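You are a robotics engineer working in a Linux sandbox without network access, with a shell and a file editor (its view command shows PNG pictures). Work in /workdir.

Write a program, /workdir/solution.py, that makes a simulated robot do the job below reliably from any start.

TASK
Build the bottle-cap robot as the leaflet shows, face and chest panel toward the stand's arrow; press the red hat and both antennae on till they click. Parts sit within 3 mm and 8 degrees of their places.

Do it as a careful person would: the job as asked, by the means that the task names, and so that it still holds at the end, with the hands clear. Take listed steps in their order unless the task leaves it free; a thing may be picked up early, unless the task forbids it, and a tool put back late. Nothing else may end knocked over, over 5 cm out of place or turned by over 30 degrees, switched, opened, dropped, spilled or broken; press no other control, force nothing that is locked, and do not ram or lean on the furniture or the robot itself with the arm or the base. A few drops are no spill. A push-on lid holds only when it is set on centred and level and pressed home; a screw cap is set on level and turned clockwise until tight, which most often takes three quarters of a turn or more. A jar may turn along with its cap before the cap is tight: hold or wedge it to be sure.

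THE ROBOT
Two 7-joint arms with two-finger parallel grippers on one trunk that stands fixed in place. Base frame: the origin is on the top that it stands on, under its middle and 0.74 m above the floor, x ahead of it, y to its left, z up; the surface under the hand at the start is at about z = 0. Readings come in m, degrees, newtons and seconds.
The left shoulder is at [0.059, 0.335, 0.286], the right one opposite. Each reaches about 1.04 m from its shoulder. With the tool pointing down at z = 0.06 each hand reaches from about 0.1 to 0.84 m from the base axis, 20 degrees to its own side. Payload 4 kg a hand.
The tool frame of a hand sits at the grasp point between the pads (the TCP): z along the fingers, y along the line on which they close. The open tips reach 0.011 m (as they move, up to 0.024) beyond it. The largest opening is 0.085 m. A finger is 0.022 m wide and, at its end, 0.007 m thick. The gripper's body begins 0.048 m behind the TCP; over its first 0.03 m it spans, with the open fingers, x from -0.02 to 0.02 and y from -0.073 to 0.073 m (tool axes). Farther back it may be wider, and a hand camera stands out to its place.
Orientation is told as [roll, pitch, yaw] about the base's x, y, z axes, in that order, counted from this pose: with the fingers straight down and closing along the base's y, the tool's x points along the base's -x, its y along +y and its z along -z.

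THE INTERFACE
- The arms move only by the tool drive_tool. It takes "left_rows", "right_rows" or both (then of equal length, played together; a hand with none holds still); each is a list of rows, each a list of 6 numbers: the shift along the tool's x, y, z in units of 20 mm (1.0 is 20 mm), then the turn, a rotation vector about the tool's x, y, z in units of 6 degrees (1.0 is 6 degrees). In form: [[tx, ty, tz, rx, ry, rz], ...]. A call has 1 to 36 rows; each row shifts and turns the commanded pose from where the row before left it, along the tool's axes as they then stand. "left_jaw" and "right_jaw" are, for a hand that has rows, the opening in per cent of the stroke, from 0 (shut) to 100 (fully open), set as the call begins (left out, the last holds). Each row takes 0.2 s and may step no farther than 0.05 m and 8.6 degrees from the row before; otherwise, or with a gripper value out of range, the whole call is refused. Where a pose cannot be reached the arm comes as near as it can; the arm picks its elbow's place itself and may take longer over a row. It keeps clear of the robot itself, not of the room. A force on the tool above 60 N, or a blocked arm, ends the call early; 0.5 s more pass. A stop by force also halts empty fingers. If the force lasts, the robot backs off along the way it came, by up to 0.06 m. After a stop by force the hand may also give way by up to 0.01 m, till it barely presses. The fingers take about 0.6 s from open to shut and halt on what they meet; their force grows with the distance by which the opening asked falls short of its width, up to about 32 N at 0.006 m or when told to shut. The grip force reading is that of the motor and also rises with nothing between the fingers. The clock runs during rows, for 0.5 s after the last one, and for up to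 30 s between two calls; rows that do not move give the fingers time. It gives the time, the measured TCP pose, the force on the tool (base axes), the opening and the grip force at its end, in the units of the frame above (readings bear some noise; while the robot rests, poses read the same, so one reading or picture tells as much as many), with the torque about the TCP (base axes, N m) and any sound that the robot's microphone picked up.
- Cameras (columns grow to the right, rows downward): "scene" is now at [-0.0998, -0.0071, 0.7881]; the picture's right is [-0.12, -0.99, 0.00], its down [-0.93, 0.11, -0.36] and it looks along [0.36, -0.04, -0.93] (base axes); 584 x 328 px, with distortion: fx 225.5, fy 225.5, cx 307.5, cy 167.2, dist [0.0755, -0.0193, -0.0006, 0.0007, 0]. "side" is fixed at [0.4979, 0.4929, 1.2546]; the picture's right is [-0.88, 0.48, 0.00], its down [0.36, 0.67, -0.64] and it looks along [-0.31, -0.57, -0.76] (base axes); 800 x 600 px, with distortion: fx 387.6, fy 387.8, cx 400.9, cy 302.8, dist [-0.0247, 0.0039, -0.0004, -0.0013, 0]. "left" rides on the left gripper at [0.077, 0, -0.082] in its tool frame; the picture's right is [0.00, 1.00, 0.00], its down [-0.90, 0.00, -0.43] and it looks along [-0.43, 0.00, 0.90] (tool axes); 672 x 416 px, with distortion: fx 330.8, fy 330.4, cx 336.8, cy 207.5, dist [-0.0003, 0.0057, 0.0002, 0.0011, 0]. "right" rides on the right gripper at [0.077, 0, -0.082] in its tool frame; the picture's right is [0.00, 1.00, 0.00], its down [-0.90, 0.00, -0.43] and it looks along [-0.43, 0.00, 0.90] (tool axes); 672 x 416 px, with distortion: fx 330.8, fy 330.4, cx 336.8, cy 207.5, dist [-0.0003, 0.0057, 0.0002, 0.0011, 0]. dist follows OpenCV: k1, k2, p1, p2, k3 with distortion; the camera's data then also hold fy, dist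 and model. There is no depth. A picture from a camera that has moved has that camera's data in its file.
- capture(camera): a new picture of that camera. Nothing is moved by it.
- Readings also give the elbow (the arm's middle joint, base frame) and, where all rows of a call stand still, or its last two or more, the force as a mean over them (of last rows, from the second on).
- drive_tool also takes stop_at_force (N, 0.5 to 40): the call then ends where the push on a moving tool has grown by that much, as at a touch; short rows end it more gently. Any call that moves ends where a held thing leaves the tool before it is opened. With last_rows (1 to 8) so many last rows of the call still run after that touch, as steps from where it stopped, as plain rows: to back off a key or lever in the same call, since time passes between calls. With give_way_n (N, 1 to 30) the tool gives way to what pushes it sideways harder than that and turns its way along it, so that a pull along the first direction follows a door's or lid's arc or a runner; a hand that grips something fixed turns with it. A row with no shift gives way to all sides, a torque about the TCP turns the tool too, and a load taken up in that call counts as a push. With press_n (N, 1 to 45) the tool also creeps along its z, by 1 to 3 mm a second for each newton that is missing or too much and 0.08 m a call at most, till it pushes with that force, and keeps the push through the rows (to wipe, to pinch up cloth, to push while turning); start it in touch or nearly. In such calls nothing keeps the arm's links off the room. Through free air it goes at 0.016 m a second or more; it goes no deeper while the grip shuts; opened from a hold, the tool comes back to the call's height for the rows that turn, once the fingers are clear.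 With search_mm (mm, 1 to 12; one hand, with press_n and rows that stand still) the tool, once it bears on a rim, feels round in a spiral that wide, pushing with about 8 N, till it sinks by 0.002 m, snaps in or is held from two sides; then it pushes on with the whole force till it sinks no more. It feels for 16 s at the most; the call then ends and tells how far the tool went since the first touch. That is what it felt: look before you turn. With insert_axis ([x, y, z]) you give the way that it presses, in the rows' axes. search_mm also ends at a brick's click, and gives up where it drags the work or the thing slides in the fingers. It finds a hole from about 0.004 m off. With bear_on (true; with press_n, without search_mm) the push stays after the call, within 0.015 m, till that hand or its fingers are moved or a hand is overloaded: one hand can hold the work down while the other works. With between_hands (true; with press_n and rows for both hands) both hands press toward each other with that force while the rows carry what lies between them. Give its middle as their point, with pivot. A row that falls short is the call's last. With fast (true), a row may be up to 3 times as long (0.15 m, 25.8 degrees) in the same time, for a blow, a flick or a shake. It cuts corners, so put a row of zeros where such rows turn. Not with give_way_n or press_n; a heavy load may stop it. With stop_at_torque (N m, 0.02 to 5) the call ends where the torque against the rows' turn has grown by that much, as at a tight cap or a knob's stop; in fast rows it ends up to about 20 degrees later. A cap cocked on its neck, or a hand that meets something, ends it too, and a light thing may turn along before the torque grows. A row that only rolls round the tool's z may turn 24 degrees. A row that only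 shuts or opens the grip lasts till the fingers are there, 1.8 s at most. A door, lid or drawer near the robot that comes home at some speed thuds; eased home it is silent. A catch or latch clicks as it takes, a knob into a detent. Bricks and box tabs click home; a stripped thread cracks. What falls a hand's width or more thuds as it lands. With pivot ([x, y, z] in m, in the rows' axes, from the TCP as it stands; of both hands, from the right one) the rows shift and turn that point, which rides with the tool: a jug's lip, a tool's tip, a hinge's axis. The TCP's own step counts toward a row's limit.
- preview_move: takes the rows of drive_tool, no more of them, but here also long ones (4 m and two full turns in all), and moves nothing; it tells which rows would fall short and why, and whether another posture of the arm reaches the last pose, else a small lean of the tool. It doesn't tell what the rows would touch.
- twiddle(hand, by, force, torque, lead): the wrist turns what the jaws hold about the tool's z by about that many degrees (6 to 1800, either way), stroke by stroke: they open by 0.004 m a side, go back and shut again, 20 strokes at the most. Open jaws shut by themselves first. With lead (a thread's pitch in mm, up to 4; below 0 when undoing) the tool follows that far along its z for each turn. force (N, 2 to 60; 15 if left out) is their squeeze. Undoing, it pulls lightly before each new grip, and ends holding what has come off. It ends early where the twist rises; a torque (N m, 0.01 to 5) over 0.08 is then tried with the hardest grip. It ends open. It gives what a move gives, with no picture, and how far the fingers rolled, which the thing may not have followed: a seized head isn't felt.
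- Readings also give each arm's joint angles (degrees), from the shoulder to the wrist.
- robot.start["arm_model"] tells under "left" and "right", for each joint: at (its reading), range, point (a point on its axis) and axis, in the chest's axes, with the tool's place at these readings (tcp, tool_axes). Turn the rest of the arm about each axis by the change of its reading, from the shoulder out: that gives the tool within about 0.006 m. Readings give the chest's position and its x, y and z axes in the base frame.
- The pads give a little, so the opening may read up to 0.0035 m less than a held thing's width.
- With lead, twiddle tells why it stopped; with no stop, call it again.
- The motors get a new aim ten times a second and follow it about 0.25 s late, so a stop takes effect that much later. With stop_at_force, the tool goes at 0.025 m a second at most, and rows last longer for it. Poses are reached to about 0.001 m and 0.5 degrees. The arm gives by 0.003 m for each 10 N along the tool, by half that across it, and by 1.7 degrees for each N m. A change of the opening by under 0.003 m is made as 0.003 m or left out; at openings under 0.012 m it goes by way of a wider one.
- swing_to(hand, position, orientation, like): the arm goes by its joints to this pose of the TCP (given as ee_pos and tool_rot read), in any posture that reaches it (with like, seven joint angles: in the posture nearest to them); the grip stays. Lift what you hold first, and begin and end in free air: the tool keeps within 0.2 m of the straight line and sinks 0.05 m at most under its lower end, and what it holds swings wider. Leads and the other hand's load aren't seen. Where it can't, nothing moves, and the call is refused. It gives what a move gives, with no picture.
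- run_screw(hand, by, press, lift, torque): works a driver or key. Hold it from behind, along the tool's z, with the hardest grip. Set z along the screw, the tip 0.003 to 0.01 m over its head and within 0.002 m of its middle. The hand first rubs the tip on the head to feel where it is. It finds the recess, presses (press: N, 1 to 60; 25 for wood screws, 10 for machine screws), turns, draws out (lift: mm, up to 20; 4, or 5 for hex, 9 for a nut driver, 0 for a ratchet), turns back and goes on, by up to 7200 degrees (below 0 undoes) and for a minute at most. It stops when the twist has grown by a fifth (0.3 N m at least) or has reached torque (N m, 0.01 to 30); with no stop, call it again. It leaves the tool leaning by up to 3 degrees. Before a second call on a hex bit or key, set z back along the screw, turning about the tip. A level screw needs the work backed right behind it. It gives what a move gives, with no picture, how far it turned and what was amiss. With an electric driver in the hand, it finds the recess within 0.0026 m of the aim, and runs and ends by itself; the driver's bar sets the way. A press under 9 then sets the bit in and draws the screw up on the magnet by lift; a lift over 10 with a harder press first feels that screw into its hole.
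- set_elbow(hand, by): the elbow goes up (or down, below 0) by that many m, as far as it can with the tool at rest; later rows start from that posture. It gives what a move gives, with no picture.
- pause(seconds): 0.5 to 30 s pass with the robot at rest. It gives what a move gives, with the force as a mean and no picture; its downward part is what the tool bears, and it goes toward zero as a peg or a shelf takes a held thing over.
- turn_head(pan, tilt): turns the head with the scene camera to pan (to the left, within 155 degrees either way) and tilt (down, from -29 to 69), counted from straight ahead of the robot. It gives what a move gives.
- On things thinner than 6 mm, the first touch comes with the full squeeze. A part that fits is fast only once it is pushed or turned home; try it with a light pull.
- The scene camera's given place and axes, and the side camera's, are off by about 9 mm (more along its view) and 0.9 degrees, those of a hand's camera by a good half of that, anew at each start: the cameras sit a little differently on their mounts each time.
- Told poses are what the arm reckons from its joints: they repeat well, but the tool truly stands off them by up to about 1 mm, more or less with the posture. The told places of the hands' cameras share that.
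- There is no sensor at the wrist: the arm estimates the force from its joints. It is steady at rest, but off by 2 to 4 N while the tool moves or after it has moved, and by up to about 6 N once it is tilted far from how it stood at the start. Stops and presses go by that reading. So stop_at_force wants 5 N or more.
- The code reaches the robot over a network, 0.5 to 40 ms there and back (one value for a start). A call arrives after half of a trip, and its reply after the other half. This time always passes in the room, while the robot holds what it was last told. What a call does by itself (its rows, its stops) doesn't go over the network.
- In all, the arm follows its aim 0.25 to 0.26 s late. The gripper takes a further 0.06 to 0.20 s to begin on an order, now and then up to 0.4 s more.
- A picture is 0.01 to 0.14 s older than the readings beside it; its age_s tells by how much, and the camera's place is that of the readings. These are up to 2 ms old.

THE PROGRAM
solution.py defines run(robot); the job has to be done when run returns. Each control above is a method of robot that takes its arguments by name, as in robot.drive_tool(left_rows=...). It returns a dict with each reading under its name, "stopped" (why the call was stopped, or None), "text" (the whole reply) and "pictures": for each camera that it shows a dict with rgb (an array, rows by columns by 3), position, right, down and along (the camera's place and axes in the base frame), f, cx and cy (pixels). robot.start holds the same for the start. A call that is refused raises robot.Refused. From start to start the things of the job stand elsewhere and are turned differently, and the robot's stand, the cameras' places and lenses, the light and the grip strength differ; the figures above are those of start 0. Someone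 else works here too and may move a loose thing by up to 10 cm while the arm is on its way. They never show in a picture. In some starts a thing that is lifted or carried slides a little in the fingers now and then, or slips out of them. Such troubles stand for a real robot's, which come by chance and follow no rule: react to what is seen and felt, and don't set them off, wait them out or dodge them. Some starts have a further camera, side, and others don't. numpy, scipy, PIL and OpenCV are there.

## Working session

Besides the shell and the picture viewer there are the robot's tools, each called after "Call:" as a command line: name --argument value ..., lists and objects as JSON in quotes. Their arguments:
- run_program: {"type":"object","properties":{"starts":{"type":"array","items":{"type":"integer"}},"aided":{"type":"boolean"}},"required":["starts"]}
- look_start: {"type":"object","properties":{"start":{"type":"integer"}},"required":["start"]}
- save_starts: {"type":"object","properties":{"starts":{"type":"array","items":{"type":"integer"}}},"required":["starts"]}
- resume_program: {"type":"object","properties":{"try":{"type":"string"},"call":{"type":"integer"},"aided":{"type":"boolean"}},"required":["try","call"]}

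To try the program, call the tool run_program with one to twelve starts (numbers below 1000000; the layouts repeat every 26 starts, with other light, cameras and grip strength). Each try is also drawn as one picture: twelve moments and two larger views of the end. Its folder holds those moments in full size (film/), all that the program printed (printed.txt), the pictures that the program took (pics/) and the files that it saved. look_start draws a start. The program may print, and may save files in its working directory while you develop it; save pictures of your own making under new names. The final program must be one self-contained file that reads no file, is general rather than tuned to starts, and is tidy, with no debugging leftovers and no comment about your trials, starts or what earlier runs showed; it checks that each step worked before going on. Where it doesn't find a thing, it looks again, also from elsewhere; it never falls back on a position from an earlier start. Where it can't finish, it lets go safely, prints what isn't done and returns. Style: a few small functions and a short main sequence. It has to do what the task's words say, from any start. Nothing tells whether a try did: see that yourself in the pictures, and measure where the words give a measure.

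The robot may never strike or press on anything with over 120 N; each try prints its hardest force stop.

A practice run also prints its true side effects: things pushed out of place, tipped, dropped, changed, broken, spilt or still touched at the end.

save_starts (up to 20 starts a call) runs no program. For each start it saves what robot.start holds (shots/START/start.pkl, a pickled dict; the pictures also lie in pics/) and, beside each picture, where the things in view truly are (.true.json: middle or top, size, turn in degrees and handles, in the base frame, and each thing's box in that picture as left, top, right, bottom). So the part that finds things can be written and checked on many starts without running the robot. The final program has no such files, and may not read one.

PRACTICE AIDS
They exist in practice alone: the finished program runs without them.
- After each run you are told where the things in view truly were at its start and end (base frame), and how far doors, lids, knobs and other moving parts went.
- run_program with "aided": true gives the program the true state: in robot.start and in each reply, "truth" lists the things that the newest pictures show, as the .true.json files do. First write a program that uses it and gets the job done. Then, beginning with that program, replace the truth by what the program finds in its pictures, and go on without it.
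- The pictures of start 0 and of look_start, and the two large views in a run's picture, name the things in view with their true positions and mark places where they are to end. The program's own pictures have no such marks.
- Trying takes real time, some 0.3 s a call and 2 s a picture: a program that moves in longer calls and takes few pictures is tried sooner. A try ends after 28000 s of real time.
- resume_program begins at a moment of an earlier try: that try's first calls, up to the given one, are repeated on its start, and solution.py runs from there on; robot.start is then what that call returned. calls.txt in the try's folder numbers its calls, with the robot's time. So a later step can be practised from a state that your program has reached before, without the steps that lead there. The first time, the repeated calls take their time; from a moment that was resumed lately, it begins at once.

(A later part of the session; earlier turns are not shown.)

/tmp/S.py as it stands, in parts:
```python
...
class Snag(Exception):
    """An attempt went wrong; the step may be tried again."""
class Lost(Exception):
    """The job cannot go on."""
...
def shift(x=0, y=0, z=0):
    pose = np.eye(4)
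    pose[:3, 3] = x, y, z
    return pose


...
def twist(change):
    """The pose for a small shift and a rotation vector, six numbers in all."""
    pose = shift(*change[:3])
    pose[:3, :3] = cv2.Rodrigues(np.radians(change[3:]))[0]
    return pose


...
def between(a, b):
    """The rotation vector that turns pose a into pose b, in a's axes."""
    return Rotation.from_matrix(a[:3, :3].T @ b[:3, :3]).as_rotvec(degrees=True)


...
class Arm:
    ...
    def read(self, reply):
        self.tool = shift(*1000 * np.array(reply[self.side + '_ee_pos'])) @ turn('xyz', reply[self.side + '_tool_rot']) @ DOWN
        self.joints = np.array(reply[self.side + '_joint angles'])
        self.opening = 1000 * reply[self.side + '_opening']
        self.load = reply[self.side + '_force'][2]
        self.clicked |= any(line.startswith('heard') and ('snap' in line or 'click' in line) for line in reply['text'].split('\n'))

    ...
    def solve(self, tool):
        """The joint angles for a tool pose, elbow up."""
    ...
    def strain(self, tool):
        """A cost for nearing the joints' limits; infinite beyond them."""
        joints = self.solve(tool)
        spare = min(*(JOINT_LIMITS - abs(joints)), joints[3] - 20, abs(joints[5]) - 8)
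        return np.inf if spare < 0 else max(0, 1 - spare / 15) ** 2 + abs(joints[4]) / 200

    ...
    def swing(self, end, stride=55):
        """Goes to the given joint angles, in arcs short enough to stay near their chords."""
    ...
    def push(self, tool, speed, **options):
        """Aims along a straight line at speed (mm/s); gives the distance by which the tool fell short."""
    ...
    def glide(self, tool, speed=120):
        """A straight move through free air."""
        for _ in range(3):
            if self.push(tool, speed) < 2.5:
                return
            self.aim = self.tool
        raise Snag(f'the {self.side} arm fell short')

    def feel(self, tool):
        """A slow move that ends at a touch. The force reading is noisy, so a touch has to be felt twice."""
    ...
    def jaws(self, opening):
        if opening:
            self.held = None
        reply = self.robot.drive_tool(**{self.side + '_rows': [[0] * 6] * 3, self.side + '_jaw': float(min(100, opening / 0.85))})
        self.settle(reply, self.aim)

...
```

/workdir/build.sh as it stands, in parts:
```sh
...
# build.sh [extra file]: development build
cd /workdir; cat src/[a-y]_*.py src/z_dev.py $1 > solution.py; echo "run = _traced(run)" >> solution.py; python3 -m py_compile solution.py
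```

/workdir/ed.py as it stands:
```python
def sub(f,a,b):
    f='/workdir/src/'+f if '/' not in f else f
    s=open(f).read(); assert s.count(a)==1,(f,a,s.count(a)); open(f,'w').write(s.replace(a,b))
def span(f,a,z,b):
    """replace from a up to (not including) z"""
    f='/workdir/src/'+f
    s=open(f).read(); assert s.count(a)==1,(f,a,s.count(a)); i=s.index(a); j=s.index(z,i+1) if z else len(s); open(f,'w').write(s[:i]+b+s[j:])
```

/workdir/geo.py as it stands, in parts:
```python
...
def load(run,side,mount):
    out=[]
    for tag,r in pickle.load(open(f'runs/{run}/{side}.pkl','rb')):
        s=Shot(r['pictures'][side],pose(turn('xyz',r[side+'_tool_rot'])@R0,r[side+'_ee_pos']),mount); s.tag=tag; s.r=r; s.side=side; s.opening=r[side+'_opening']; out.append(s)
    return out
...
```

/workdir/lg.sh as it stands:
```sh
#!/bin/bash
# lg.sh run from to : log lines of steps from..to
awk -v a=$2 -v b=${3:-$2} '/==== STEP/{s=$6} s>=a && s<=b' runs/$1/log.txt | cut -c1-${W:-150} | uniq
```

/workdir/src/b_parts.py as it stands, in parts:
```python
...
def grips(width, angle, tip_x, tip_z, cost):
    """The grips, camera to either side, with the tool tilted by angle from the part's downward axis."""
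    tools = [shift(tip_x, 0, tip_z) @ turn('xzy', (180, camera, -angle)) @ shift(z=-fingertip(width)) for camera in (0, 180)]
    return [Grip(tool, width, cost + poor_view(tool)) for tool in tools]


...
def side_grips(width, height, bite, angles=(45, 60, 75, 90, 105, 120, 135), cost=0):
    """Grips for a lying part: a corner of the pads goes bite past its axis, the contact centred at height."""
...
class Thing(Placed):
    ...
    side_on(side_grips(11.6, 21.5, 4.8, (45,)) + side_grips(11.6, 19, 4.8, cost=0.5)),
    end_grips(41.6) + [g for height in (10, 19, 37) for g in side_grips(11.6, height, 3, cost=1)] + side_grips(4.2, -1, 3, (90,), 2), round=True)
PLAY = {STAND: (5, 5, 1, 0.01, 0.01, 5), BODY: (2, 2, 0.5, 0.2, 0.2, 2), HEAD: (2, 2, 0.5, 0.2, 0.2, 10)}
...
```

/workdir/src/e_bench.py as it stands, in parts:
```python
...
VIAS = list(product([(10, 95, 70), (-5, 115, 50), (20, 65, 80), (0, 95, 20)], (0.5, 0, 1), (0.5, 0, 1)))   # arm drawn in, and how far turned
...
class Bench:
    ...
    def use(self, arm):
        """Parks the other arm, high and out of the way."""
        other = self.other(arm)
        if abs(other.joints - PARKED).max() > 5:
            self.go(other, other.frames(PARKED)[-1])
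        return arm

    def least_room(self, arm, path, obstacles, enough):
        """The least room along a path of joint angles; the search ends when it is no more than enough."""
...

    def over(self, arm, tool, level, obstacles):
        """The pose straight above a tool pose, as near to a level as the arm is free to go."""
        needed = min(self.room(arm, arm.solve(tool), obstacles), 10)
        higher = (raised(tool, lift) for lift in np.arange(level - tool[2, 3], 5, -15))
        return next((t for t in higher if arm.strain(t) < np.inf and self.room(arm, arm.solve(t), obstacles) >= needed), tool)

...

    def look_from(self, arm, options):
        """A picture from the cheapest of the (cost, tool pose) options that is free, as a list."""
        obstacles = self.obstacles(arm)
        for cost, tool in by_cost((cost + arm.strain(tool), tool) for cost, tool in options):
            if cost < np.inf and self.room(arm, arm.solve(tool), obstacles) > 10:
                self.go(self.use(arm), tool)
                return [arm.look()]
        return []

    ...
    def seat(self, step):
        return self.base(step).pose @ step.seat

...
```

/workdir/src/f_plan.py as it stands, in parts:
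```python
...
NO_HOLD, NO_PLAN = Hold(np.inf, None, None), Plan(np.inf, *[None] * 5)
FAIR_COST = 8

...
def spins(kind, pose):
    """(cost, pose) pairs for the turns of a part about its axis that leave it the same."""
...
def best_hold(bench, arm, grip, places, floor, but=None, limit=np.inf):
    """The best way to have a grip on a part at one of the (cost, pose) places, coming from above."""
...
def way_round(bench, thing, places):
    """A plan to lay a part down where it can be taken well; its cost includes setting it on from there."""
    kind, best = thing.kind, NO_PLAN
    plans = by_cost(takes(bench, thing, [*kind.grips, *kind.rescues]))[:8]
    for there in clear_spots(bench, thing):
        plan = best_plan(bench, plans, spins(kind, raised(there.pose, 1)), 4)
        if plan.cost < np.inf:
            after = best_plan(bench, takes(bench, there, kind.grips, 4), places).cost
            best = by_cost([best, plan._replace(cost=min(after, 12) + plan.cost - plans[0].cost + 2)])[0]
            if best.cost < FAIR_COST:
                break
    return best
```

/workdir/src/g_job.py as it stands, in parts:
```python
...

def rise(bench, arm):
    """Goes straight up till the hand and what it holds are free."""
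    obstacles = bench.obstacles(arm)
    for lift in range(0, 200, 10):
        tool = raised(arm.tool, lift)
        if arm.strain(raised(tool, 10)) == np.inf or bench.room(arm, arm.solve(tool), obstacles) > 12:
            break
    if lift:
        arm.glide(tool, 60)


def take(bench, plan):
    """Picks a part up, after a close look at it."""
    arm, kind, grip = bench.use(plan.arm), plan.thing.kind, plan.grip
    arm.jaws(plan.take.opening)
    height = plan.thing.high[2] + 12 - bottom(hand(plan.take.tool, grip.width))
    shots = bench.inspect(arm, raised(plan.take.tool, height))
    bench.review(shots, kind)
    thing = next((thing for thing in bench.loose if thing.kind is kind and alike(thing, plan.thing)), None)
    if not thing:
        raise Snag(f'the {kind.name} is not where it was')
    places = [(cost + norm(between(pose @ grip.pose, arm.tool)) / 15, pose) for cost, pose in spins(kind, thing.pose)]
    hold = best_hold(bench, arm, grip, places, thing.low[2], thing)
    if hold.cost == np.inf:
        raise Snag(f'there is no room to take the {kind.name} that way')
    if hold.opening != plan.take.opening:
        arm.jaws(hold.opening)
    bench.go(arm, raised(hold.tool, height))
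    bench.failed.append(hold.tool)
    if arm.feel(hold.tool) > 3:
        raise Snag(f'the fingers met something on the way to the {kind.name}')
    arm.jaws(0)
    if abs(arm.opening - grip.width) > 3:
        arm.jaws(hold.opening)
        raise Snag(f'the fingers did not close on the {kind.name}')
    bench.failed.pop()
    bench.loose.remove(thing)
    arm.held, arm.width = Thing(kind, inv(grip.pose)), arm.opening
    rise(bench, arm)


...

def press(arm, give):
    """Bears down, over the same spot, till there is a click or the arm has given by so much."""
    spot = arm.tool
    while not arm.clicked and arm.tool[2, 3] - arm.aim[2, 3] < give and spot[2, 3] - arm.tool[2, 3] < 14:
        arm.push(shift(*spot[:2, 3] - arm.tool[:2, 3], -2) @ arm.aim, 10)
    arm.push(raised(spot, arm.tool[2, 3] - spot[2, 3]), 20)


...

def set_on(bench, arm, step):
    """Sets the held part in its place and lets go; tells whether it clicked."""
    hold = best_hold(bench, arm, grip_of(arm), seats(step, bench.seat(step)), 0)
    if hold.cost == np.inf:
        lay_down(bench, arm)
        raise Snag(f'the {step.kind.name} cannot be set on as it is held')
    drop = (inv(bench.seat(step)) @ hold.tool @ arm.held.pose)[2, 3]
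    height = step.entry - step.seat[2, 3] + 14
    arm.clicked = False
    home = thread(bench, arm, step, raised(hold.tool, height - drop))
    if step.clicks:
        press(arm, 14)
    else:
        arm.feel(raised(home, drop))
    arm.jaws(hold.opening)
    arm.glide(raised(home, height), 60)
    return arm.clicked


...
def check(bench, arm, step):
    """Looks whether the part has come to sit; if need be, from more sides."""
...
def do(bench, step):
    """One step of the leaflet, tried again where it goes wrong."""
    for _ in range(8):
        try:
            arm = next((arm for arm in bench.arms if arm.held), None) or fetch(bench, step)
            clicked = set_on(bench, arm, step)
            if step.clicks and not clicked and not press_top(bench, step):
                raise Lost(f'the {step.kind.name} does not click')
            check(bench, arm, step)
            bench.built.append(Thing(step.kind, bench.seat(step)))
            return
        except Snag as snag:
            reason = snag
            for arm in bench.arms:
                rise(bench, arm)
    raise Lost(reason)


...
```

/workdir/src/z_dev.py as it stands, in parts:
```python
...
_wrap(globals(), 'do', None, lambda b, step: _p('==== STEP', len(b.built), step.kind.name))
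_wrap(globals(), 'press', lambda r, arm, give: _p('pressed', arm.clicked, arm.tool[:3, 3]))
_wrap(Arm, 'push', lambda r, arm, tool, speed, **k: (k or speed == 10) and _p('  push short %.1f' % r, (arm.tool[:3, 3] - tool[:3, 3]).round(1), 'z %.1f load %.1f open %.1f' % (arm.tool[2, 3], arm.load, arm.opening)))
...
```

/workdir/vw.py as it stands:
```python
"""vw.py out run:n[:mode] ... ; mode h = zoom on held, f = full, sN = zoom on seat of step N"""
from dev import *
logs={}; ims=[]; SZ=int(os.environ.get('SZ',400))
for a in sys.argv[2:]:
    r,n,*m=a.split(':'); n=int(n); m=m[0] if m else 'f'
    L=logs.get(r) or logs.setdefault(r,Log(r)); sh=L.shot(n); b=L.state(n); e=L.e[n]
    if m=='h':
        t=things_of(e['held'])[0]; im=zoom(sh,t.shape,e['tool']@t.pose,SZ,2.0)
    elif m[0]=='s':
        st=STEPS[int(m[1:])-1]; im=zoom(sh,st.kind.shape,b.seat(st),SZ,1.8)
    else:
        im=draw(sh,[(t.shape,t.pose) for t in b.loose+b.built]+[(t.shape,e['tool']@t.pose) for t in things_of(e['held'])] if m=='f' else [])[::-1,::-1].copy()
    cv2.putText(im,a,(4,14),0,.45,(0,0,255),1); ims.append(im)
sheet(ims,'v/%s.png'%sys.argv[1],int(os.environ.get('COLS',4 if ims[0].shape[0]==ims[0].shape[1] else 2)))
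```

View /workdir/runs/011_start0/film.png

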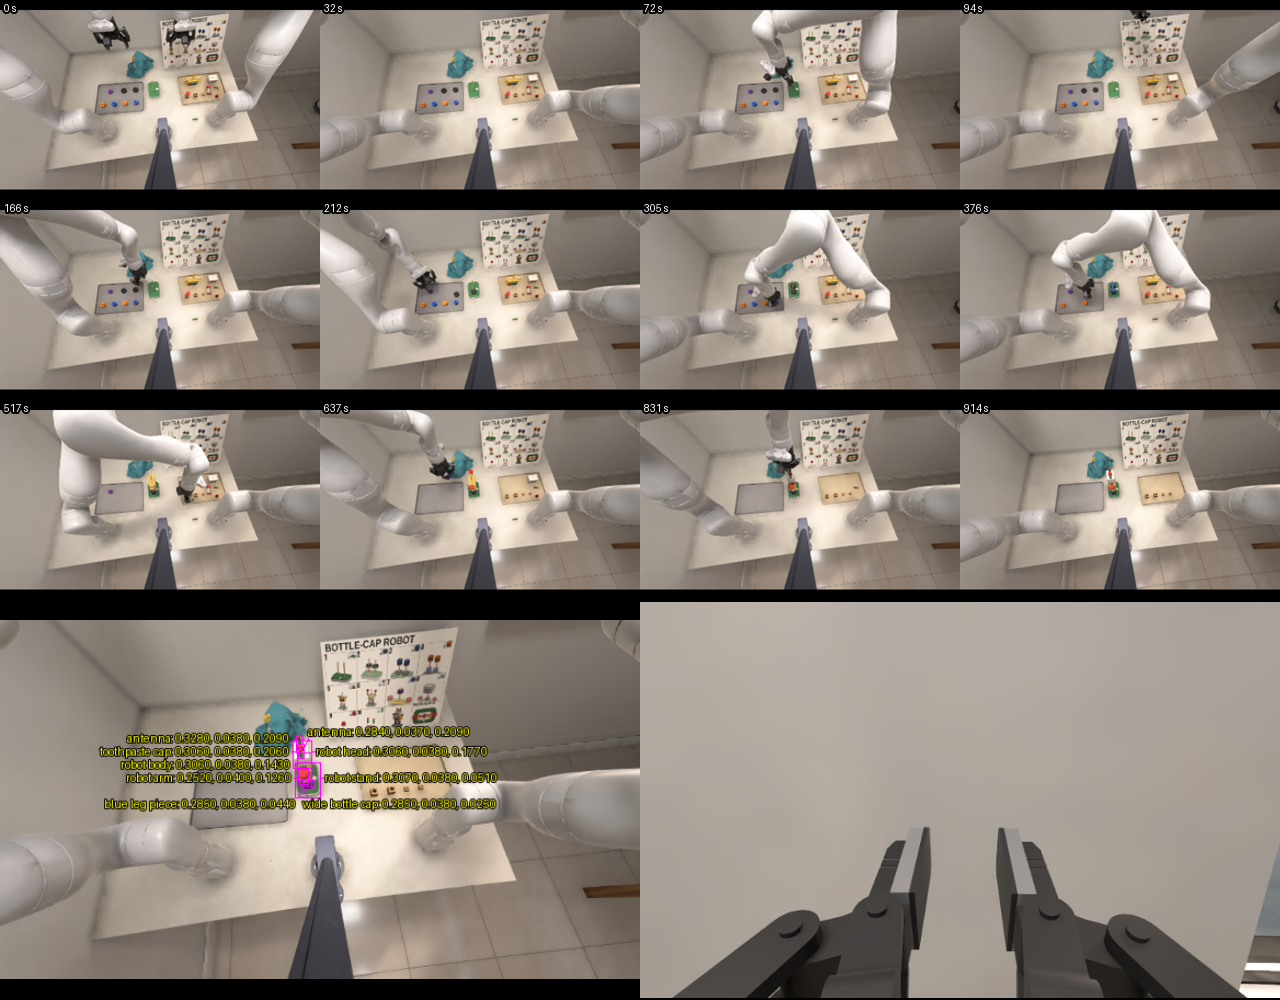

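```bash
cd /workdir && ./lg.sh 011_start0 9 14 | grep -v '^       \|locate\|review' | cut -c1-125 | sed 's/^\[[0-9]* [0-9]*s /[/' ; echo; ./lg.sh 011_start1 9 | grep -v '^       ' | head -24 | cut -c1-200
```

```text
[#88] ==== STEP 9 arm
[#88] TAKE arm left cost 6.2 [ 252.7 -336.1   13.1] yaw -17.4 tilt 79.6 tilt 15/75 w 28.0 open 42.0
[#91]   push short 0.2 [-0.   0.2 -0. ] z 38.7 load 1.6 open 41.2
[#91] taken, opening 28.1
[#94] held moved [-0.2 -0.1  0.6] [0.2 0.3 0.6] 0.66/102 0.54/102 0.59/102
[#94]   push short 0.2 [-0.2  0.   0.1] z 201.0 load 4.8 open 28.1
[#94]   push short 0.3 [-0.2  0.  -0.2] z 171.5 load 3.2 open 28.1
[#96] in place True [94, 95] [-0.2 -0.6 -0.4] [ 0.4 -0.5 -1. ] 0.65/75 0.75/37
[#96] ==== STEP 10 neck cap
[#96] TAKE neck cap left cost 2.5 [329.3 334.1   7.3] yaw -1.9 tilt 0.1 tilt 0/1 w 30.0 open 44.0
[#99]   push short 0.3 [ 0.3 -0.1 -0. ] z 30.6 load 1.8 open 42.3
[#99] taken, opening 29.9
[#102] held moved [-0.1  0.3 -0.2] [-0.   0.2  0. ] 0.79/70 0.78/70 0.75/70
[#102]   push short 0.4 [0.1 0.3 0.2] z 227.5 load 3.3 open 29.9
[#102]   push short 0.7 [ 0.3 -0.5  0.4] z 175.7 load 3.0 open 29.9
[#104] in place True [102, 103] [ 0.1  0.1 -1. ] [0.8 0.1 0.2] 0.72/57 0.70/56
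[#104] ==== STEP 11 head
[#104] TAKE head right cost 1.6 [ 334.9 -382.4   23.7] yaw -89.2 tilt 0.1 tilt 0/1 w 42.0 open 56.0
[#107]   push short 1.2 [-0.8 -0.6  0.5] z 46.5 load -0.1 open 55.9
[#107] taken, opening 42.1
[#110] held moved [-0.6  0.1  0.3] [ 0.   0.1 -0. ] 0.67/236 0.68/236 0.69/236
[#110]   push short 0.9 [-0.1 -0.7 -0.5] z 242.4 load 0.4 open 42.1
[#110]   push short 0.9 [ 0.1 -0.8  0.4] z 199.3 load 0.0 open 42.1
[#112] in place True [110, 111] [ 0.4 -0.7  0.6] [0.8 0.1 0.3] 0.62/184 0.62/241
[#112] ==== STEP 12 hat
[#112] TAKE hat right cost 4.4 [ 205.9 -387.7   14. ] yaw -3.4 tilt 0.0 tilt 25/26 w 20.5 open 34.5
[#115]   push short 0.3 [-0.2  0.   0.2] z 34.2 load 0.6 open 34.5
[#115] taken, opening 18.9
[#118] held moved [0.  0.2 0.3] [ 0.   0.2 -0. ] 0.98/37 0.94/37 0.94/37
[#118]   push short 0.5 [ 0.1  0.5 -0.1] z 230.3 load 0.4 open 18.9
[#118]   push short 0.6 [0.1 0.5 0.3] z 228.7 load 1.6 open 18.9
[#118]   push short 2.4 [0.1 0.7 2.2] z 228.6 load 4.4 open 18.9
[#118]   push short 4.4 [-0.1  1.5  4.1] z 228.5 load 8.3 open 18.9
[#118]   push short 6.3 [-0.3  1.9  6. ] z 228.4 load 12.5 open 18.9
[#118]     drive_tool ['heard: snap'] None
[#118]   push short 7.5 [-0.6  1.7  7.2] z 227.6 load 13.5 open 18.9
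[#118] pressed True [303.7  43.9 227.6]
[#120] in place True [118, 119] [-0.7  0.8  1.3] [ 0.2  0.  -0.9] 0.97/63 0.98/63
[#120] ==== STEP 13 antenna
[#120] TAKE antenna left cost 6.1 [  68.5 -211.9    6.1] yaw 91.4 tilt 90.4 tilt 45/45 w 11.6 open 25.6
[#122]   push short 0.7 [ 0.3  0.4 -0.4] z 27.3 load 2.6 open 25.5
[#122] taken, opening 11.5
[#125] held moved [0.3 0.2 0.1] [-0.  -0.1  0. ] 0.87/44 0.86/44 0.87/44
[#125]   push short 0.3 [0.3 0.1 0.1] z 221.7 load 4.2 open 11.5
[#125]   push short 1.3 [-0.1 -0.4  1.3] z 220.9 load 7.6 open 11.5
[#125]   push short 3.1 [-0.9 -0.8  2.9] z 220.5 load 10.3 open 11.5
[#125]   push short 5.0 [-1.3 -1.5  4.6] z 220.2 load 15.9 open 11.5
[#125]   push short 7.0 [-1.7 -2.2  6.4] z 220.0 load 18.2 open 11.5
[#125]   push short 8.9 [-1.9 -3.1  8.2] z 219.8 load 23.3 open 11.5
[#125]   push short 11.0 [-2.2 -3.7 10.1] z 219.7 load 28.2 open 11.5
[#125]   push short 13.0 [-2.6 -4.4 12. ] z 219.6 load 32.9 open 11.5
[#125]   push short 14.9 [-3.2 -4.8 13.8] z 219.4 load 37.5 open 11.5
[#125]   push short 17.0 [-3.7 -5.4 15.7] z 219.3 load 42.4 open 11.5
[#125] pressed False [266.9  25.8 220.8]
[#125]     drive_tool [] stopped in row 3 (left hand): the held thing left the tool; the commanded pose is now the m
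[#125]     drive_tool [] stopped in row 4 (left hand): the force on the tool changed by as much as was asked; the co
[#125]   push short 3.2 [ 0.4 -0.3  3.2] z 254.5 load 5.0 open 0.0
[#125]   push short 2.5 [-0.4 -0.5  2.5] z 253.8 load 8.1 open 0.0
[#125]     drive_tool ['heard: snap'] None
[#125]   push short 3.3 [-0.1 -0.2  3.3] z 252.6 load 10.9 open 0.0
[#125] pressed True [283.2  36.  253.3]
[#127] in place True [125, 126] [-0.2 -0.4  0.3] [-0.5  0.3 -0.4] 0.83/41 0.87/41
[#127] ==== STEP 14 antenna
[#127] TAKE antenna right cost 8.6 [ 271.7 -396.2   11.3] yaw -110.1 tilt 90.3 tilt 45/45 w 11.6 open 25.6
[#130]   push short 0.4 [-0.3  0.  -0.3] z 30.6 load 1.8 open 25.5
[#130] taken, opening 11.5
[#133] held moved [ 0.3  0.1 -0.3] [ 0.  -0.3  0. ] 0.76/48 0.67/48 0.65/48
[#133]   push short 0.6 [0.2 0.5 0.3] z 222.3 load 2.6 open 11.5
[#133]   push short 2.1 [0.3 0.9 1.9] z 221.9 load 6.2 open 11.5
[#133]   push short 3.7 [0.1 0.9 3.6] z 221.6 load 9.3 open 11.5
[#133]   push short 5.3 [0.2 0.8 5.3] z 221.3 load 11.4 open 11.5
[#133]   push short 6.9 [0.4 1.2 6.8] z 220.8 load 15.4 open 11.5
[#133]     drive_tool ['heard: snap'] None
[#133]   push short 8.4 [0.8 1.3 8.3] z 220.3 load 18.8 open 11.5
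[#133] pressed True [348.6  32.1 220.8]
[#135] in place True [133, 134] [ 0.5 -0.1  1. ] [-0.  -0.4 -0.1] 0.76/52 0.76/35
[#135] END cpu 64 pictures 135

[354 514s #82] ==== STEP 9 arm
[354 514s #82] TAKE arm right cost 7.1 [ 289.7 -531.6   15.5] yaw -157.2 tilt 79.6 tilt 51/30 w 28.0 open 42.0
[368 538s #85] review [82, 83, 84] arm missing []
[370 542s #85]   push short 0.5 [0.1 0.2 0.4] z 35.9 load 2.2 open 42.2
[372 544s #85] taken, opening 27.8
[376 550s #85] SNAG the right arm fell short
[379 553s #85] SNAG the right arm fell short
[382 555s #85] SNAG the right arm fell short
[385 557s #85] SNAG the right arm fell short
[388 560s #85] SNAG the right arm fell short
[391 562s #85] SNAG the right arm fell short
[394 564s #85] SNAG the right arm fell short
[397 567s #85] SNAG the right arm fell short
[397 567s #85] LAY DOWN
[401 587s #85]     drive_tool [] stopped in row 7 (right hand): the force on the tool changed by as much as was asked; the commanded pose now lies on 
[401 587s #85]   push short 3.9 [ 0.4 -0.2  3.9] z 37.7 load 1.6 open 26.6
[402 588s #85]     drive_tool [] stopped in row 1 (right hand): the force on the tool changed by as much as was asked; the commanded pose now lies on 
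[402 588s #85]   push short 3.9 [ 0.3 -0.2  3.9] z 37.7 load 1.0 open 26.6
[407 601s #85] END cpu 45 pictures 85
```

```bash
cd /workdir && cat > tr.py <<'E'
"""tr.py run lo hi [text]"""
import pickle,sys,numpy as np,glob
np.set_printoptions(suppress=True,precision=1,linewidth=200)
T=pickle.load(open('runs/%s/log.pkl'%sys.argv[1],'rb'))['trace']
for i in range(int(sys.argv[2])-1,int(sys.argv[3])):
    n,k,v=T[i]
    if n in('capture',): continue
    h=k.get('hand') or ('left' if 'left_rows' in k else 'right' if 'right_rows' in k else h)
    rows=np.array(k.get(h+'_rows',[[0]*6]))
    print(i+1,n[:5],h[0],len(rows),(rows.sum(0)*[20,20,20,6,6,6]).round(),k.get(h+'_jaw',''),'->',np.round(np.array(v[h+'_ee_pos'])*1000),np.round(v[h+'_joint angles']),'o%.1f'%(1000*v[h+'_opening']),np.round(v[h+'_force']),(v['stopped'] or '')[:70])
    if len(sys.argv)>4: print(v['text'][:int(sys.argv[4])])
E
python3 tr.py 011_start1 368 377; python3 tr.py 011_start1 375 375 330;  grep -n 'left the tool' runs/011_start*/log.txt | cut -c1-50; ./lg.sh 011_start4 9 14 | grep -v '^       \|locate\|review' | cut -c1-105 | sed 's/^\[[0-9]* [0-9]*s /[/' | grep -v 'push short 0' | awk '/STEP 9/,/STEP 10/{print;next} /STEP 12/,0'
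```

```text
369 drive r 1 [-1. -1. -3. -0.  0.  0.]  -> [ 256. -541.   76.] [ -98.   45.    0.  141.  -73.   50. -154.] o42.2 [-1.  1.  2.] 
370 drive r 8 [-30. -10.  25.   0.   0.   0.]  -> [ 256. -541.   36.] [ -99.   54.   -1.  140.  -80.   47. -144.] o42.2 [-1.  1.  2.] 
371 drive r 3 [0 0 0 0 0 0] 0.0 -> [ 256. -541.   36.] [ -99.   54.   -1.  140.  -80.   47. -144.] o27.8 [-2.  1.  2.] 
372 drive r 2 [ 15.   5. -13.  -0.  -0.  -0.]  -> [ 256. -541.   56.] [ -99.   49.   -0.  140.  -76.   48. -149.] o27.8 [-0. -0.  1.] 
373 drive r 11 [ 184.   64. -157.   -0.   -0.   -0.]  -> [ 255. -541.  307.] [ -28.   36.  106.  128.  -50.  118. -175.] o27.8 [-1.  1.  2.] 
374 drive r 1 [ 5.  2. -4.  0.  0. -0.]  -> [ 254. -541.  308.] [ -28.   36.  106.  128.  -50.  118. -175.] o27.8 [0. 1. 0.] 
375 drive r 1 [ 4.  2. -2.  0. -0. -0.]  -> [ 254. -541.  308.] [ -28.   36.  106.  128.  -50.  118. -176.] o27.8 [0. 0. 1.] 
376 drive r 1 [ 3.  2. -2.  0.  0.  0.]  -> [ 254. -540.  310.] [ -27.   35.  107.  128.  -50.  118. -175.] o27.8 [-0.  0.  2.] 
377 drive r 2 [ 20.   7. -17.   0.   0.   0.]  -> [ 254. -540.  310.] [ -27.   35.  107.  128.  -50.  118. -175.] o27.8 [-0.  0.  2.] 
375 drive r 1 [ 4.  2. -2.  0. -0. -0.]  -> [ 254. -541.  308.] [ -28.   36.  106.  128.  -50.  118. -176.] o27.8 [0. 0. 1.] 
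time: 549.4
left_ee_pos: [0.503, 0.3297, 0.6799]
left_tool_rot: [-179.2, 79.1, 1.0]
left_force: [-0.3, -0.4, 0.8]
left_moment: [-0.17, 0.15, -0.1]
left_opening: 0.0425
left_grasp_force: 0.1
left_joint angles: [0.2, -24.1, 0.2, 122.9, -0.7, -19.7, 0.9]
left_elbow: [-0.112, 0.3359, 0.6699]
right_ee_pos: [0.2544, -0.5411, 0.3084]
r
runs/011_start0/log.txt:236:[586 819s #125]     dr
runs/011_start4/log.txt:244:[588 845s #128]     dr
[#82] ==== STEP 9 arm
[#82] TAKE arm right cost 8.0 [ 251.7 -590.7   14.5] yaw 161.3 tilt 79.8 tilt 5/5 w 28.0 open 42
[#85] taken, opening 27.3
[#85] LAY DOWN
[#85] TAKE arm right cost 5.5 [ 305.4 -425.7   15.1] yaw -89.5 tilt 79.3 tilt 19/60 w 28.0 open 
[#88] taken, opening 27.6
[#91] held moved [ 0.2 -0.2  0.6] [-0.2 -0.2  0.3] 0.57/163 0.54/163 0.55/163
[#93] in place True [91, 92] [ 0.1  0.8 -0.2] [ 0.2 -0.1 -3.4] 0.81/138 0.96/21
[#93] ==== STEP 10 neck cap
[#109] ==== STEP 12 hat
[#109] TAKE hat right cost 3.0 [ 158.  -531.5    7.6] yaw -5.4 tilt 0.0 tilt 15/15 w 20.5 open 3
[#112] taken, opening 19.2
[#115] held moved [-0.2 -0.3  0.1] [ 0. -1.  0.] 0.94/38 0.96/38 0.87/38
[#115]   push short 2.3 [-0.1  0.3  2.3] z 229.0 load 4.2 open 19.2
[#115]   push short 4.3 [0.1 0.9 4.2] z 228.9 load 9.7 open 19.2
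[#115]   push short 6.3 [0.7 1.5 6.1] z 228.8 load 14.3 open 19.2
[#115]   push short 8.3 [1.3 2.1 7.9] z 228.6 load 19.2 open 19.2
[#115]     drive_tool ['heard: snap'] None
[#115]   push short 9.8 [1.5 2.5 9.3] z 228.0 load 20.6 open 19.2
[#115] pressed True [ 272.8 -186.4  228.1]
[#117] in place True [115, 116] [-0.6  0.1  0.9] [-0.7 -0.2 -1.5] 0.98/54 0.90/52
[#117] ==== STEP 13 antenna
[#117] TAKE antenna right cost 6.8 [ 112.3 -612.2    7.4] yaw 40.2 tilt 88.9 tilt 14/75 w 11.6 o
[#120] taken, opening 11.5
[#123] held moved [-0.2 -0.5 -0.4] [-0.  -0.4 -0.2] 0.84/52 0.76/52 0.86/52
[#123]   push short 1.4 [0.3 0.3 1.3] z 213.5 load 5.5 open 11.5
[#123]     drive_tool ['heard: snap'] None
[#123]   push short 2.9 [0.5 0.2 2.8] z 213.0 load 10.7 open 11.5
[#123] pressed True [ 304.6 -211.6  213.3]
[#125] in place True [123, 124] [-0.3  0.2  0.3] [ 0.2  0.4 -1.2] 0.88/67 0.00/0
[#125] ==== STEP 14 antenna
[#125] TAKE antenna right cost 8.1 [ 226.1 -549.1   11.8] yaw -53.5 tilt 88.9 tilt 14/15 w 11.6 
[#128]     drive_tool [] stopped in row 3 (right hand): the held thing left the tool; the comman
[#128] SNAG the fingers did not close on the antenna
[#128] TAKE antenna right cost 8.6 [ 226.3 -547.4   10.9] yaw -54.1 tilt 89.8 tilt 0/0 w 41.6 op
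[#131] SNAG the antenna is not where it was
[#131] TAKE antenna right cost 7.9 [ 215.8 -556.1   11.4] yaw -42.0 tilt 90.2 tilt 15/75 w 11.6 
[#134] taken, opening 11.5
[#137] held moved [-0.4 -0.4 -0.5] [-0.  -0.6 -0.1] 0.80/52 0.74/52 0.85/52
[#137]   push short 2.2 [-0.5  0.   2.1] z 212.5 load 1.6 open 11.5
[#137]   push short 3.8 [-0.8  0.2  3.7] z 212.1 load 7.1 open 11.5
[#137]   push short 5.5 [-1.   0.5  5.4] z 211.8 load 12.0 open 11.5
[#137]   push short 7.3 [-1.3  0.3  7.2] z 211.6 load 15.7 open 11.5
[#137]   push short 9.0 [-1.4  0.2  8.9] z 211.3 load 21.0 open 11.5
[#137]   push short 10.7 [-1.6  0.1 10.6] z 211.0 load 26.3 open 11.5
[#137]   push short 12.5 [-1.7  0.2 12.4] z 210.8 load 31.1 open 11.5
[#137]   push short 14.4 [-1.6  0.2 14.3] z 210.7 load 36.8 open 11.5
[#137] pressed False [ 239.5 -163.2  212.3]
[#137]   push short 1.2 [-0.1  0.   1.2] z 253.7 load 4.0 open 0.0
[#137]   push short 2.9 [-0.3 -0.4  2.8] z 253.3 load 6.9 open 0.0
[#137]   push short 4.4 [-0.1 -1.   4.3] z 252.8 load 9.4 open 0.0
[#137]   push short 6.2 [-0.  -1.3  6. ] z 252.5 load 11.9 open 0.0
[#137]   push short 7.8 [ 0.2 -1.6  7.6] z 252.1 load 14.5 open 0.0
[#137]   push short 9.7 [-0.1 -1.8  9.5] z 252.0 load 16.7 open 0.0
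[#137]     drive_tool ['heard: snap'] None
[#137]   push short 11.3 [-0.8 -2.1 11.1] z 251.6 load 18.3 open 0.0
[#137] pressed True [ 250.4 -180.4  252.5]
[#139] in place False [137, 138] [-0. -0.  0.] [0. 0. 0.] 0.00/0 0.00/0
[#140] in place True [137, 138, 139] [-0.1 -0.1  0.2] [-0.6  0.   0.5] 0.00/0 0.00/0 0.89/46
[#140] END cpu 71 pictures 140
```

```bash
cd /workdir && python3 tr.py 011_start0 583 588; python3 tr.py 011_start4 585 590; SZ=400 python3 vw.py a 011_start4:125:f 011_start4:127:f 011_start4:130:f 011_start4:137:f
```

```text
583 drive l 5 [ -7.  -2. -15.  -0.  -0.   0.]  -> [267.  26. 221.] [ 87.  27.   0. 108.  41.  75.  41.] o11.5 [-0. -2.  6.] 
584 drive l 3 [0 0 0 0 0 0] 30.0 -> [267.  26. 220.] [ 88.  27.   0. 108.  41.  74.  41.] o25.5 [-0. -2.  4.] 
585 drive l 2 [-16.   0. -16.   0.   0.  -0.]  -> [266.  26. 241.] [ 87.  25.  -0. 106.  40.  77.  43.] o25.5 [ 0. -2. -0.] 
586 drive l 3 [0 0 0 0 0 0] 0.0 -> [266.  26. 241.] [ 87.  25.  -0. 106.  40.  77.  43.] o0.0 [-0. -3.  0.] stopped in row 3 (left hand): the held thing left the tool; the comman
587 drive l 2 [-18.   0. -18.   0.   0.   0.]  -> [266.  26. 266.] [ 87.  23.  -1. 104.  40.  81.  46.] o0.0 [-0. -3. -1.] 
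588 swing l 1 [0 0 0 0 0 0]  -> [284.  36. 271.] [ 50.  11.  -4. 101.   1.  68. 142.] o0.0 [-1.  1.  1.] 
586 drive r 1 [-1. -1.  1.  0. -1.  1.]  -> [ 236. -562.   55.] [-52.  33.   1. 121.  -1.  40.  -0.] o25.5 [-0.  1.  1.] 
587 drive r 5 [ 5. -0. 20.  0.  0.  0.]  -> [ 236. -562.   34.] [-52.  36.   1. 121.  -1.  37.   0.] o25.5 [-0. -0.  1.] 
588 drive r 3 [0 0 0 0 0 0] 0.0 -> [ 238. -565.   38.] [-52.  36.   1. 121.  -1.  38.   0.] o0.0 [ 1. -1.  0.] stopped in row 3 (right hand): the held thing left the tool; the comma
589 drive r 3 [0 0 0 0 0 0] 30.117647058823533 -> [ 238. -565.   38.] [-52.  36.   1. 121.  -1.  38.   0.] o25.9 [ 0.  0. -0.] 
590 drive r 2 [ -5.   0. -19.  -0.   0.  -0.]  -> [ 238. -564.   59.] [-52.  33.   1. 120.  -1.  41.  -0.] o25.9 [-1.  1. -1.] 
```

View /workdir/v/a.png

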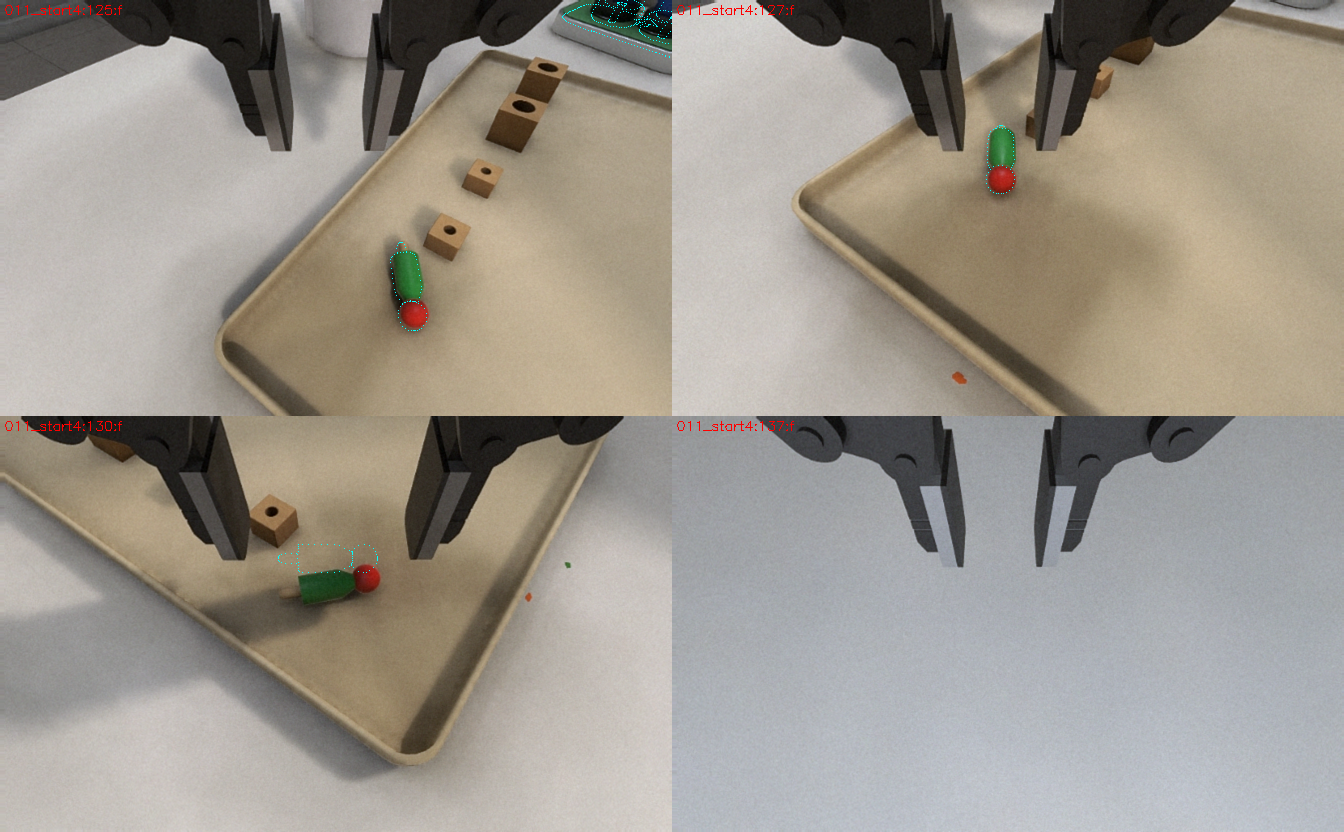

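```bash
cd /workdir && python3 - <<'E'
from ed import *
span('e_bench.py','    def over(self, arm, tool, level, obstacles):','    def look_from(','''    def column(self, arm, tool, obstacles):
        """A tool pose and the ones straight above it that the arm is free to rise to, each with its room."""
        column = [(self.room(arm, arm.solve(tool), obstacles), tool)]
        for higher in (raised(tool, lift) for lift in np.arange(15, 460 - tool[2, 3], 15)):
            room = self.room(arm, arm.solve(higher), obstacles)
            if arm.strain(higher) == np.inf or room < 2 <= column[-1][0]:
                break
            column.append((room, higher))
        return column

    def route(self, arm, starts, ends, obstacles):
        """The lowest of the starts and ends between which a swing is clear, and its joint angles."""
        best, lowest = (-np.inf,), min(starts[0][2, 3], ends[0][2, 3])
        for level, via in chain(product(np.arange(0, 460, 25) + lowest, [None]), product((lowest + 50, 200, 300), VIAS)):
            start, end = (next((tool for tool in tools if tool[2, 3] > level - 1), tools[-1]) for tools in (starts, ends))
            path = [arm.joints if start is arm.tool else arm.solve(start), arm.solve(end)]
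            if via:
                drawn_in, bearing, wrist = via
                path.insert(1, path[0] + (path[1] - path[0]) * (bearing, 0, 1, 0, wrist, 0, 0.5))
                path[1][1::2] = drawn_in
            least = self.least_room(arm, path, obstacles, best[0])
            if least > best[0]:
                best = least, start, path[1:], end
            if best[0] > (8 if via else 15):
                break
        if best[0] < 2:
            raise Snag(f'the {arm.side} arm has no free way')
        return best[1:]

    def go(self, arm, goal):
        """Moves the tool to a pose, straight if that is short and clear, else over the top."""
        obstacles = self.obstacles(arm, parked=False)
        way, rotation = goal[:3, 3] - arm.tool[:3, 3], between(arm.tool, goal)
        line = [shift(*way * part) @ arm.tool @ twist([0, 0, 0, *rotation * part]) for part in np.linspace(0, 1, 12)[1:]]
        if norm(way) > 180 or norm(rotation) > 12 or any(arm.strain(t) == np.inf or self.room(arm, arm.solve(t), obstacles) < 4 for t in line):
            starts, ends = ([tool for _, tool in self.column(arm, pose, obstacles)] for pose in (arm.tool, goal))
            start, path, end = self.route(arm, starts, ends, obstacles)
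            if start is not arm.tool:
                arm.push(start, 120)
                _, path, end = self.route(arm, [arm.tool], ends, obstacles)
            for joints in path:
                arm.swing(joints)
            if end is goal:
                return
        arm.glide(goal)

    def rise(self, arm):
        """Goes straight up till the hand and what it holds are free."""
        column = self.column(arm, arm.tool, self.obstacles(arm))
        tool = next((tool for room, tool in column if room > 12), column[-1][1])
        if tool is not arm.tool:
            arm.push(tool, 60)

''')
span('g_job.py','def rise(bench, arm):','def take(','')
s=open('src/g_job.py').read().replace('rise(bench, arm)','bench.rise(arm)'); open('src/g_job.py','w').write(s)
span('g_job.py','def press(arm, give):','def set_on(','''def press(arm, force):
    """Bears down in small steps, staying over the same spot, till there is a click or the force is reached."""
    spot = arm.tool
    while not arm.clicked and arm.load < force and spot[2, 3] - arm.aim[2, 3] < force:
        arm.push(shift(*spot[:2, 3] - arm.tool[:2, 3], -2) @ arm.aim, 10)
    arm.push(raised(spot, arm.tool[2, 3] - spot[2, 3]), 20)


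def press_top(bench, step):
    """Presses a part home with the tips of the shut fingers; gives the arm."""
    grip = grips(0, 0, 0, step.kind.shape.high[2] + 8, 0)[0]
    holds = [(best_hold(bench, arm, grip, spins(step.kind, bench.seat(step)), 0), arm) for arm in bench.arms]
    hold, arm = min(holds, key=lambda pair: pair[0].cost)
    bench.use(arm).jaws(0)
    bench.go(arm, raised(hold.tool, 10))
    arm.clicked = False
    arm.feel(raised(hold.tool, -9))
    press(arm, 50)
    arm.glide(raised(hold.tool, 20), 60)
    arm.jaws(60)
    return arm


''')
sub('g_job.py','press(arm, 14)','press(arm, 20)')
sub('g_job.py','''    arm.glide(raised(home, height), 60)
    return arm.clicked
''','''    arm.glide(raised(home, height), 60)
''')
sub('g_job.py','''and lets go; tells whether it clicked."""''','''and lets go."""''')
sub('g_job.py','''            clicked = set_on(bench, arm, step)
            if step.clicks and not clicked and not press_top(bench, step):
                raise Lost(f'the {step.kind.name} does not click')
            check(bench, arm, step)
            bench.built.append(Thing(step.kind, bench.seat(step)))
''','''            set_on(bench, arm, step)
            check(bench, arm, step)
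            bench.built.append(Thing(step.kind, bench.seat(step)))
            if step.clicks and not arm.clicked and not press_top(bench, step).clicked:
                raise Lost(f'the {step.kind.name} does not click')
''')
sub('b_parts.py','for height in (10, 19, 37) for g in side_grips(11.6, height, 3, cost=1)] + side_grips(4.2, -1, 3, (90,), 2)','for height in (12, 19) for g in side_grips(11.6, height, 4, cost=1)] + side_grips(11.6, 39, 4.5, (90,), 2) + side_grips(4.2, -1, 3, (90,), 3)')
sub('f_plan.py','cost=min(after, 12) + plan.cost - plans[0].cost + 2','cost=min(after, 12) + plan.cost / 2 + 1')
sub('f_plan.py','FAIR_COST = 8','FAIR_COST = 9')
sub('z_dev.py','lambda r, arm, give','lambda r, arm, force')
E
grep -n "def press_top" -A6 src/g_job.py | head -3; python3 t3.py | cut -c1-100 | head -14; python3 t6.py 1 2 3 6
```

```text
125:def press_top(bench, step):
126-    """Presses a part home with the tips of the shut fingers; gives the arm."""
127-    grip = grips(0, 0, 0, step.kind.shape.high[2] + 8, 0)[0]
13 [1, 1, 1, 1, 1, 1, 1, 1, 1, 1, 1, 1, 1, 1, 1, 1, 1, 1] 123 1.4
14 [1, 1, 1, 1, 1, 1, 1, 1, 1, 1, 1, 1, 1, 1, 1, 1, 1, 1] 122 1.5
15 [1, 1, 1, 1, 1, 1, 1, 1, 1, 1, 1, 1, 1, 1, 1, 1, 1, 1] 123 1.3
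1 14s wid:l3.1(0,0,d16) wid:l3.2(0,0,d16) blu:l1.5(0,0,d0) blu:l2.0(0,0,d0) ora:l1.7(0,0,d0) ora:l2.2(0,0,d0) bod:r1.8(0,0,d0) arm:l2.8(0,0,d4) arm ROUND [ 287. -532.   14.] 8.7 right w28 g1.3 nec:l1.9(0,0,d4) hea:r1.5(0,0,d0) hat:l4.0(15,15,d3) antenna ROUND [ 179. -397.    6.] 10.0 right w12 g1.0 ant:r8.3(15,75,d5N) ROUND [ 322. -390.   10.] 8.7 right w12 g0.3
2 14s wid:l3.2(0,0,d16) wid:l3.3(0,0,d16) blu:l1.6(0,0,d0) blu:l1.9(0,0,d0) ora:l1.5(0,0,d0) ora:r2.2(0,0,d0) bod:r1.8(15,15,d0) arm:l2.8(0,0,d4) arm ROUND [ 242. -381.   14.] 7.5 right w28 g2.4 nec:l1.9(0,0,d4) hea:r1.5(0,0,d-0) hat:r1.9(0,0,d3) ant:r8.9(45,45,d4) ROUND [ 183. -470.    6.] 9.1 right w12 g1.5 ant:r7.7(0,90,d4)
3 18s wid:l3.1(0,0,d16) wid:l3.3(0,0,d16) blu:l1.6(0,0,d0) blu:l2.0(0,0,d0) ora:l1.5(0,0,d0) ora:r2.3(0,0,d0) bod:r1.9(0,0,d0) arm:r3.7(15,15,d4) arm ROUND [  88. -457.   10.] 8.4 right w28 g1.7 nec:l2.0(0,0,d4) hea:r1.5(0,0,d-0) hat:r2.4(0,0,d3) ant:r10.7(15,75,d4N) ROUND [ 262. -560.   10.] 9.2 right w42 g0.3 antenna ROUND [ 259. -437.   10.] 10.0 right w12 g1.3
6 4s wid:l3.1(0,0,d16) wid:l3.3(0,0,d16) blu:l1.6(0,0,d0) blu:l2.0(0,0,d0) ora:l1.5(0,0,d0) ora:r2.6(0,0,d0) bod:r1.9(0,0,d0) arm:r3.4(15,15,d4) nec:l2.0(0,0,d4) hea:r1.5(0,0,d-0) hat:r2.4(0,0,d3)Traceback (most recent call last):
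  File "/workdir/t3.py", line 6, in <module>
    sh=b.view(arm, apply(shift(*arm.shoulder[:2]) @ turn('z', bearing), (270, 0, 0)), 420, 180); n.append(len(sh))
  File "/tmp/S.py", line 871, in view
    return self.look_from(arm, options)
           ~~~~~~~~~~~~~~^^^^^^^^^^^^^^
  File "/tmp/S.py", line 859, in look_from
    self.go(self.use(arm), tool)
    ~~~~~~~^^^^^^^^^^^^^^^^^^^^^
  File "/tmp/S.py", line 837, in go
    start, path, end = self.route(arm, starts, ends, obstacles)
                       ~~~~~~~~~~^^^^^^^^^^^^^^^^^^^^^^^^^^^^^^
  File "/tmp/S.py", line 827, in route
    raise Snag(f'the {arm.side} arm has no free way')
S.Snag: the left arm has no free way
```

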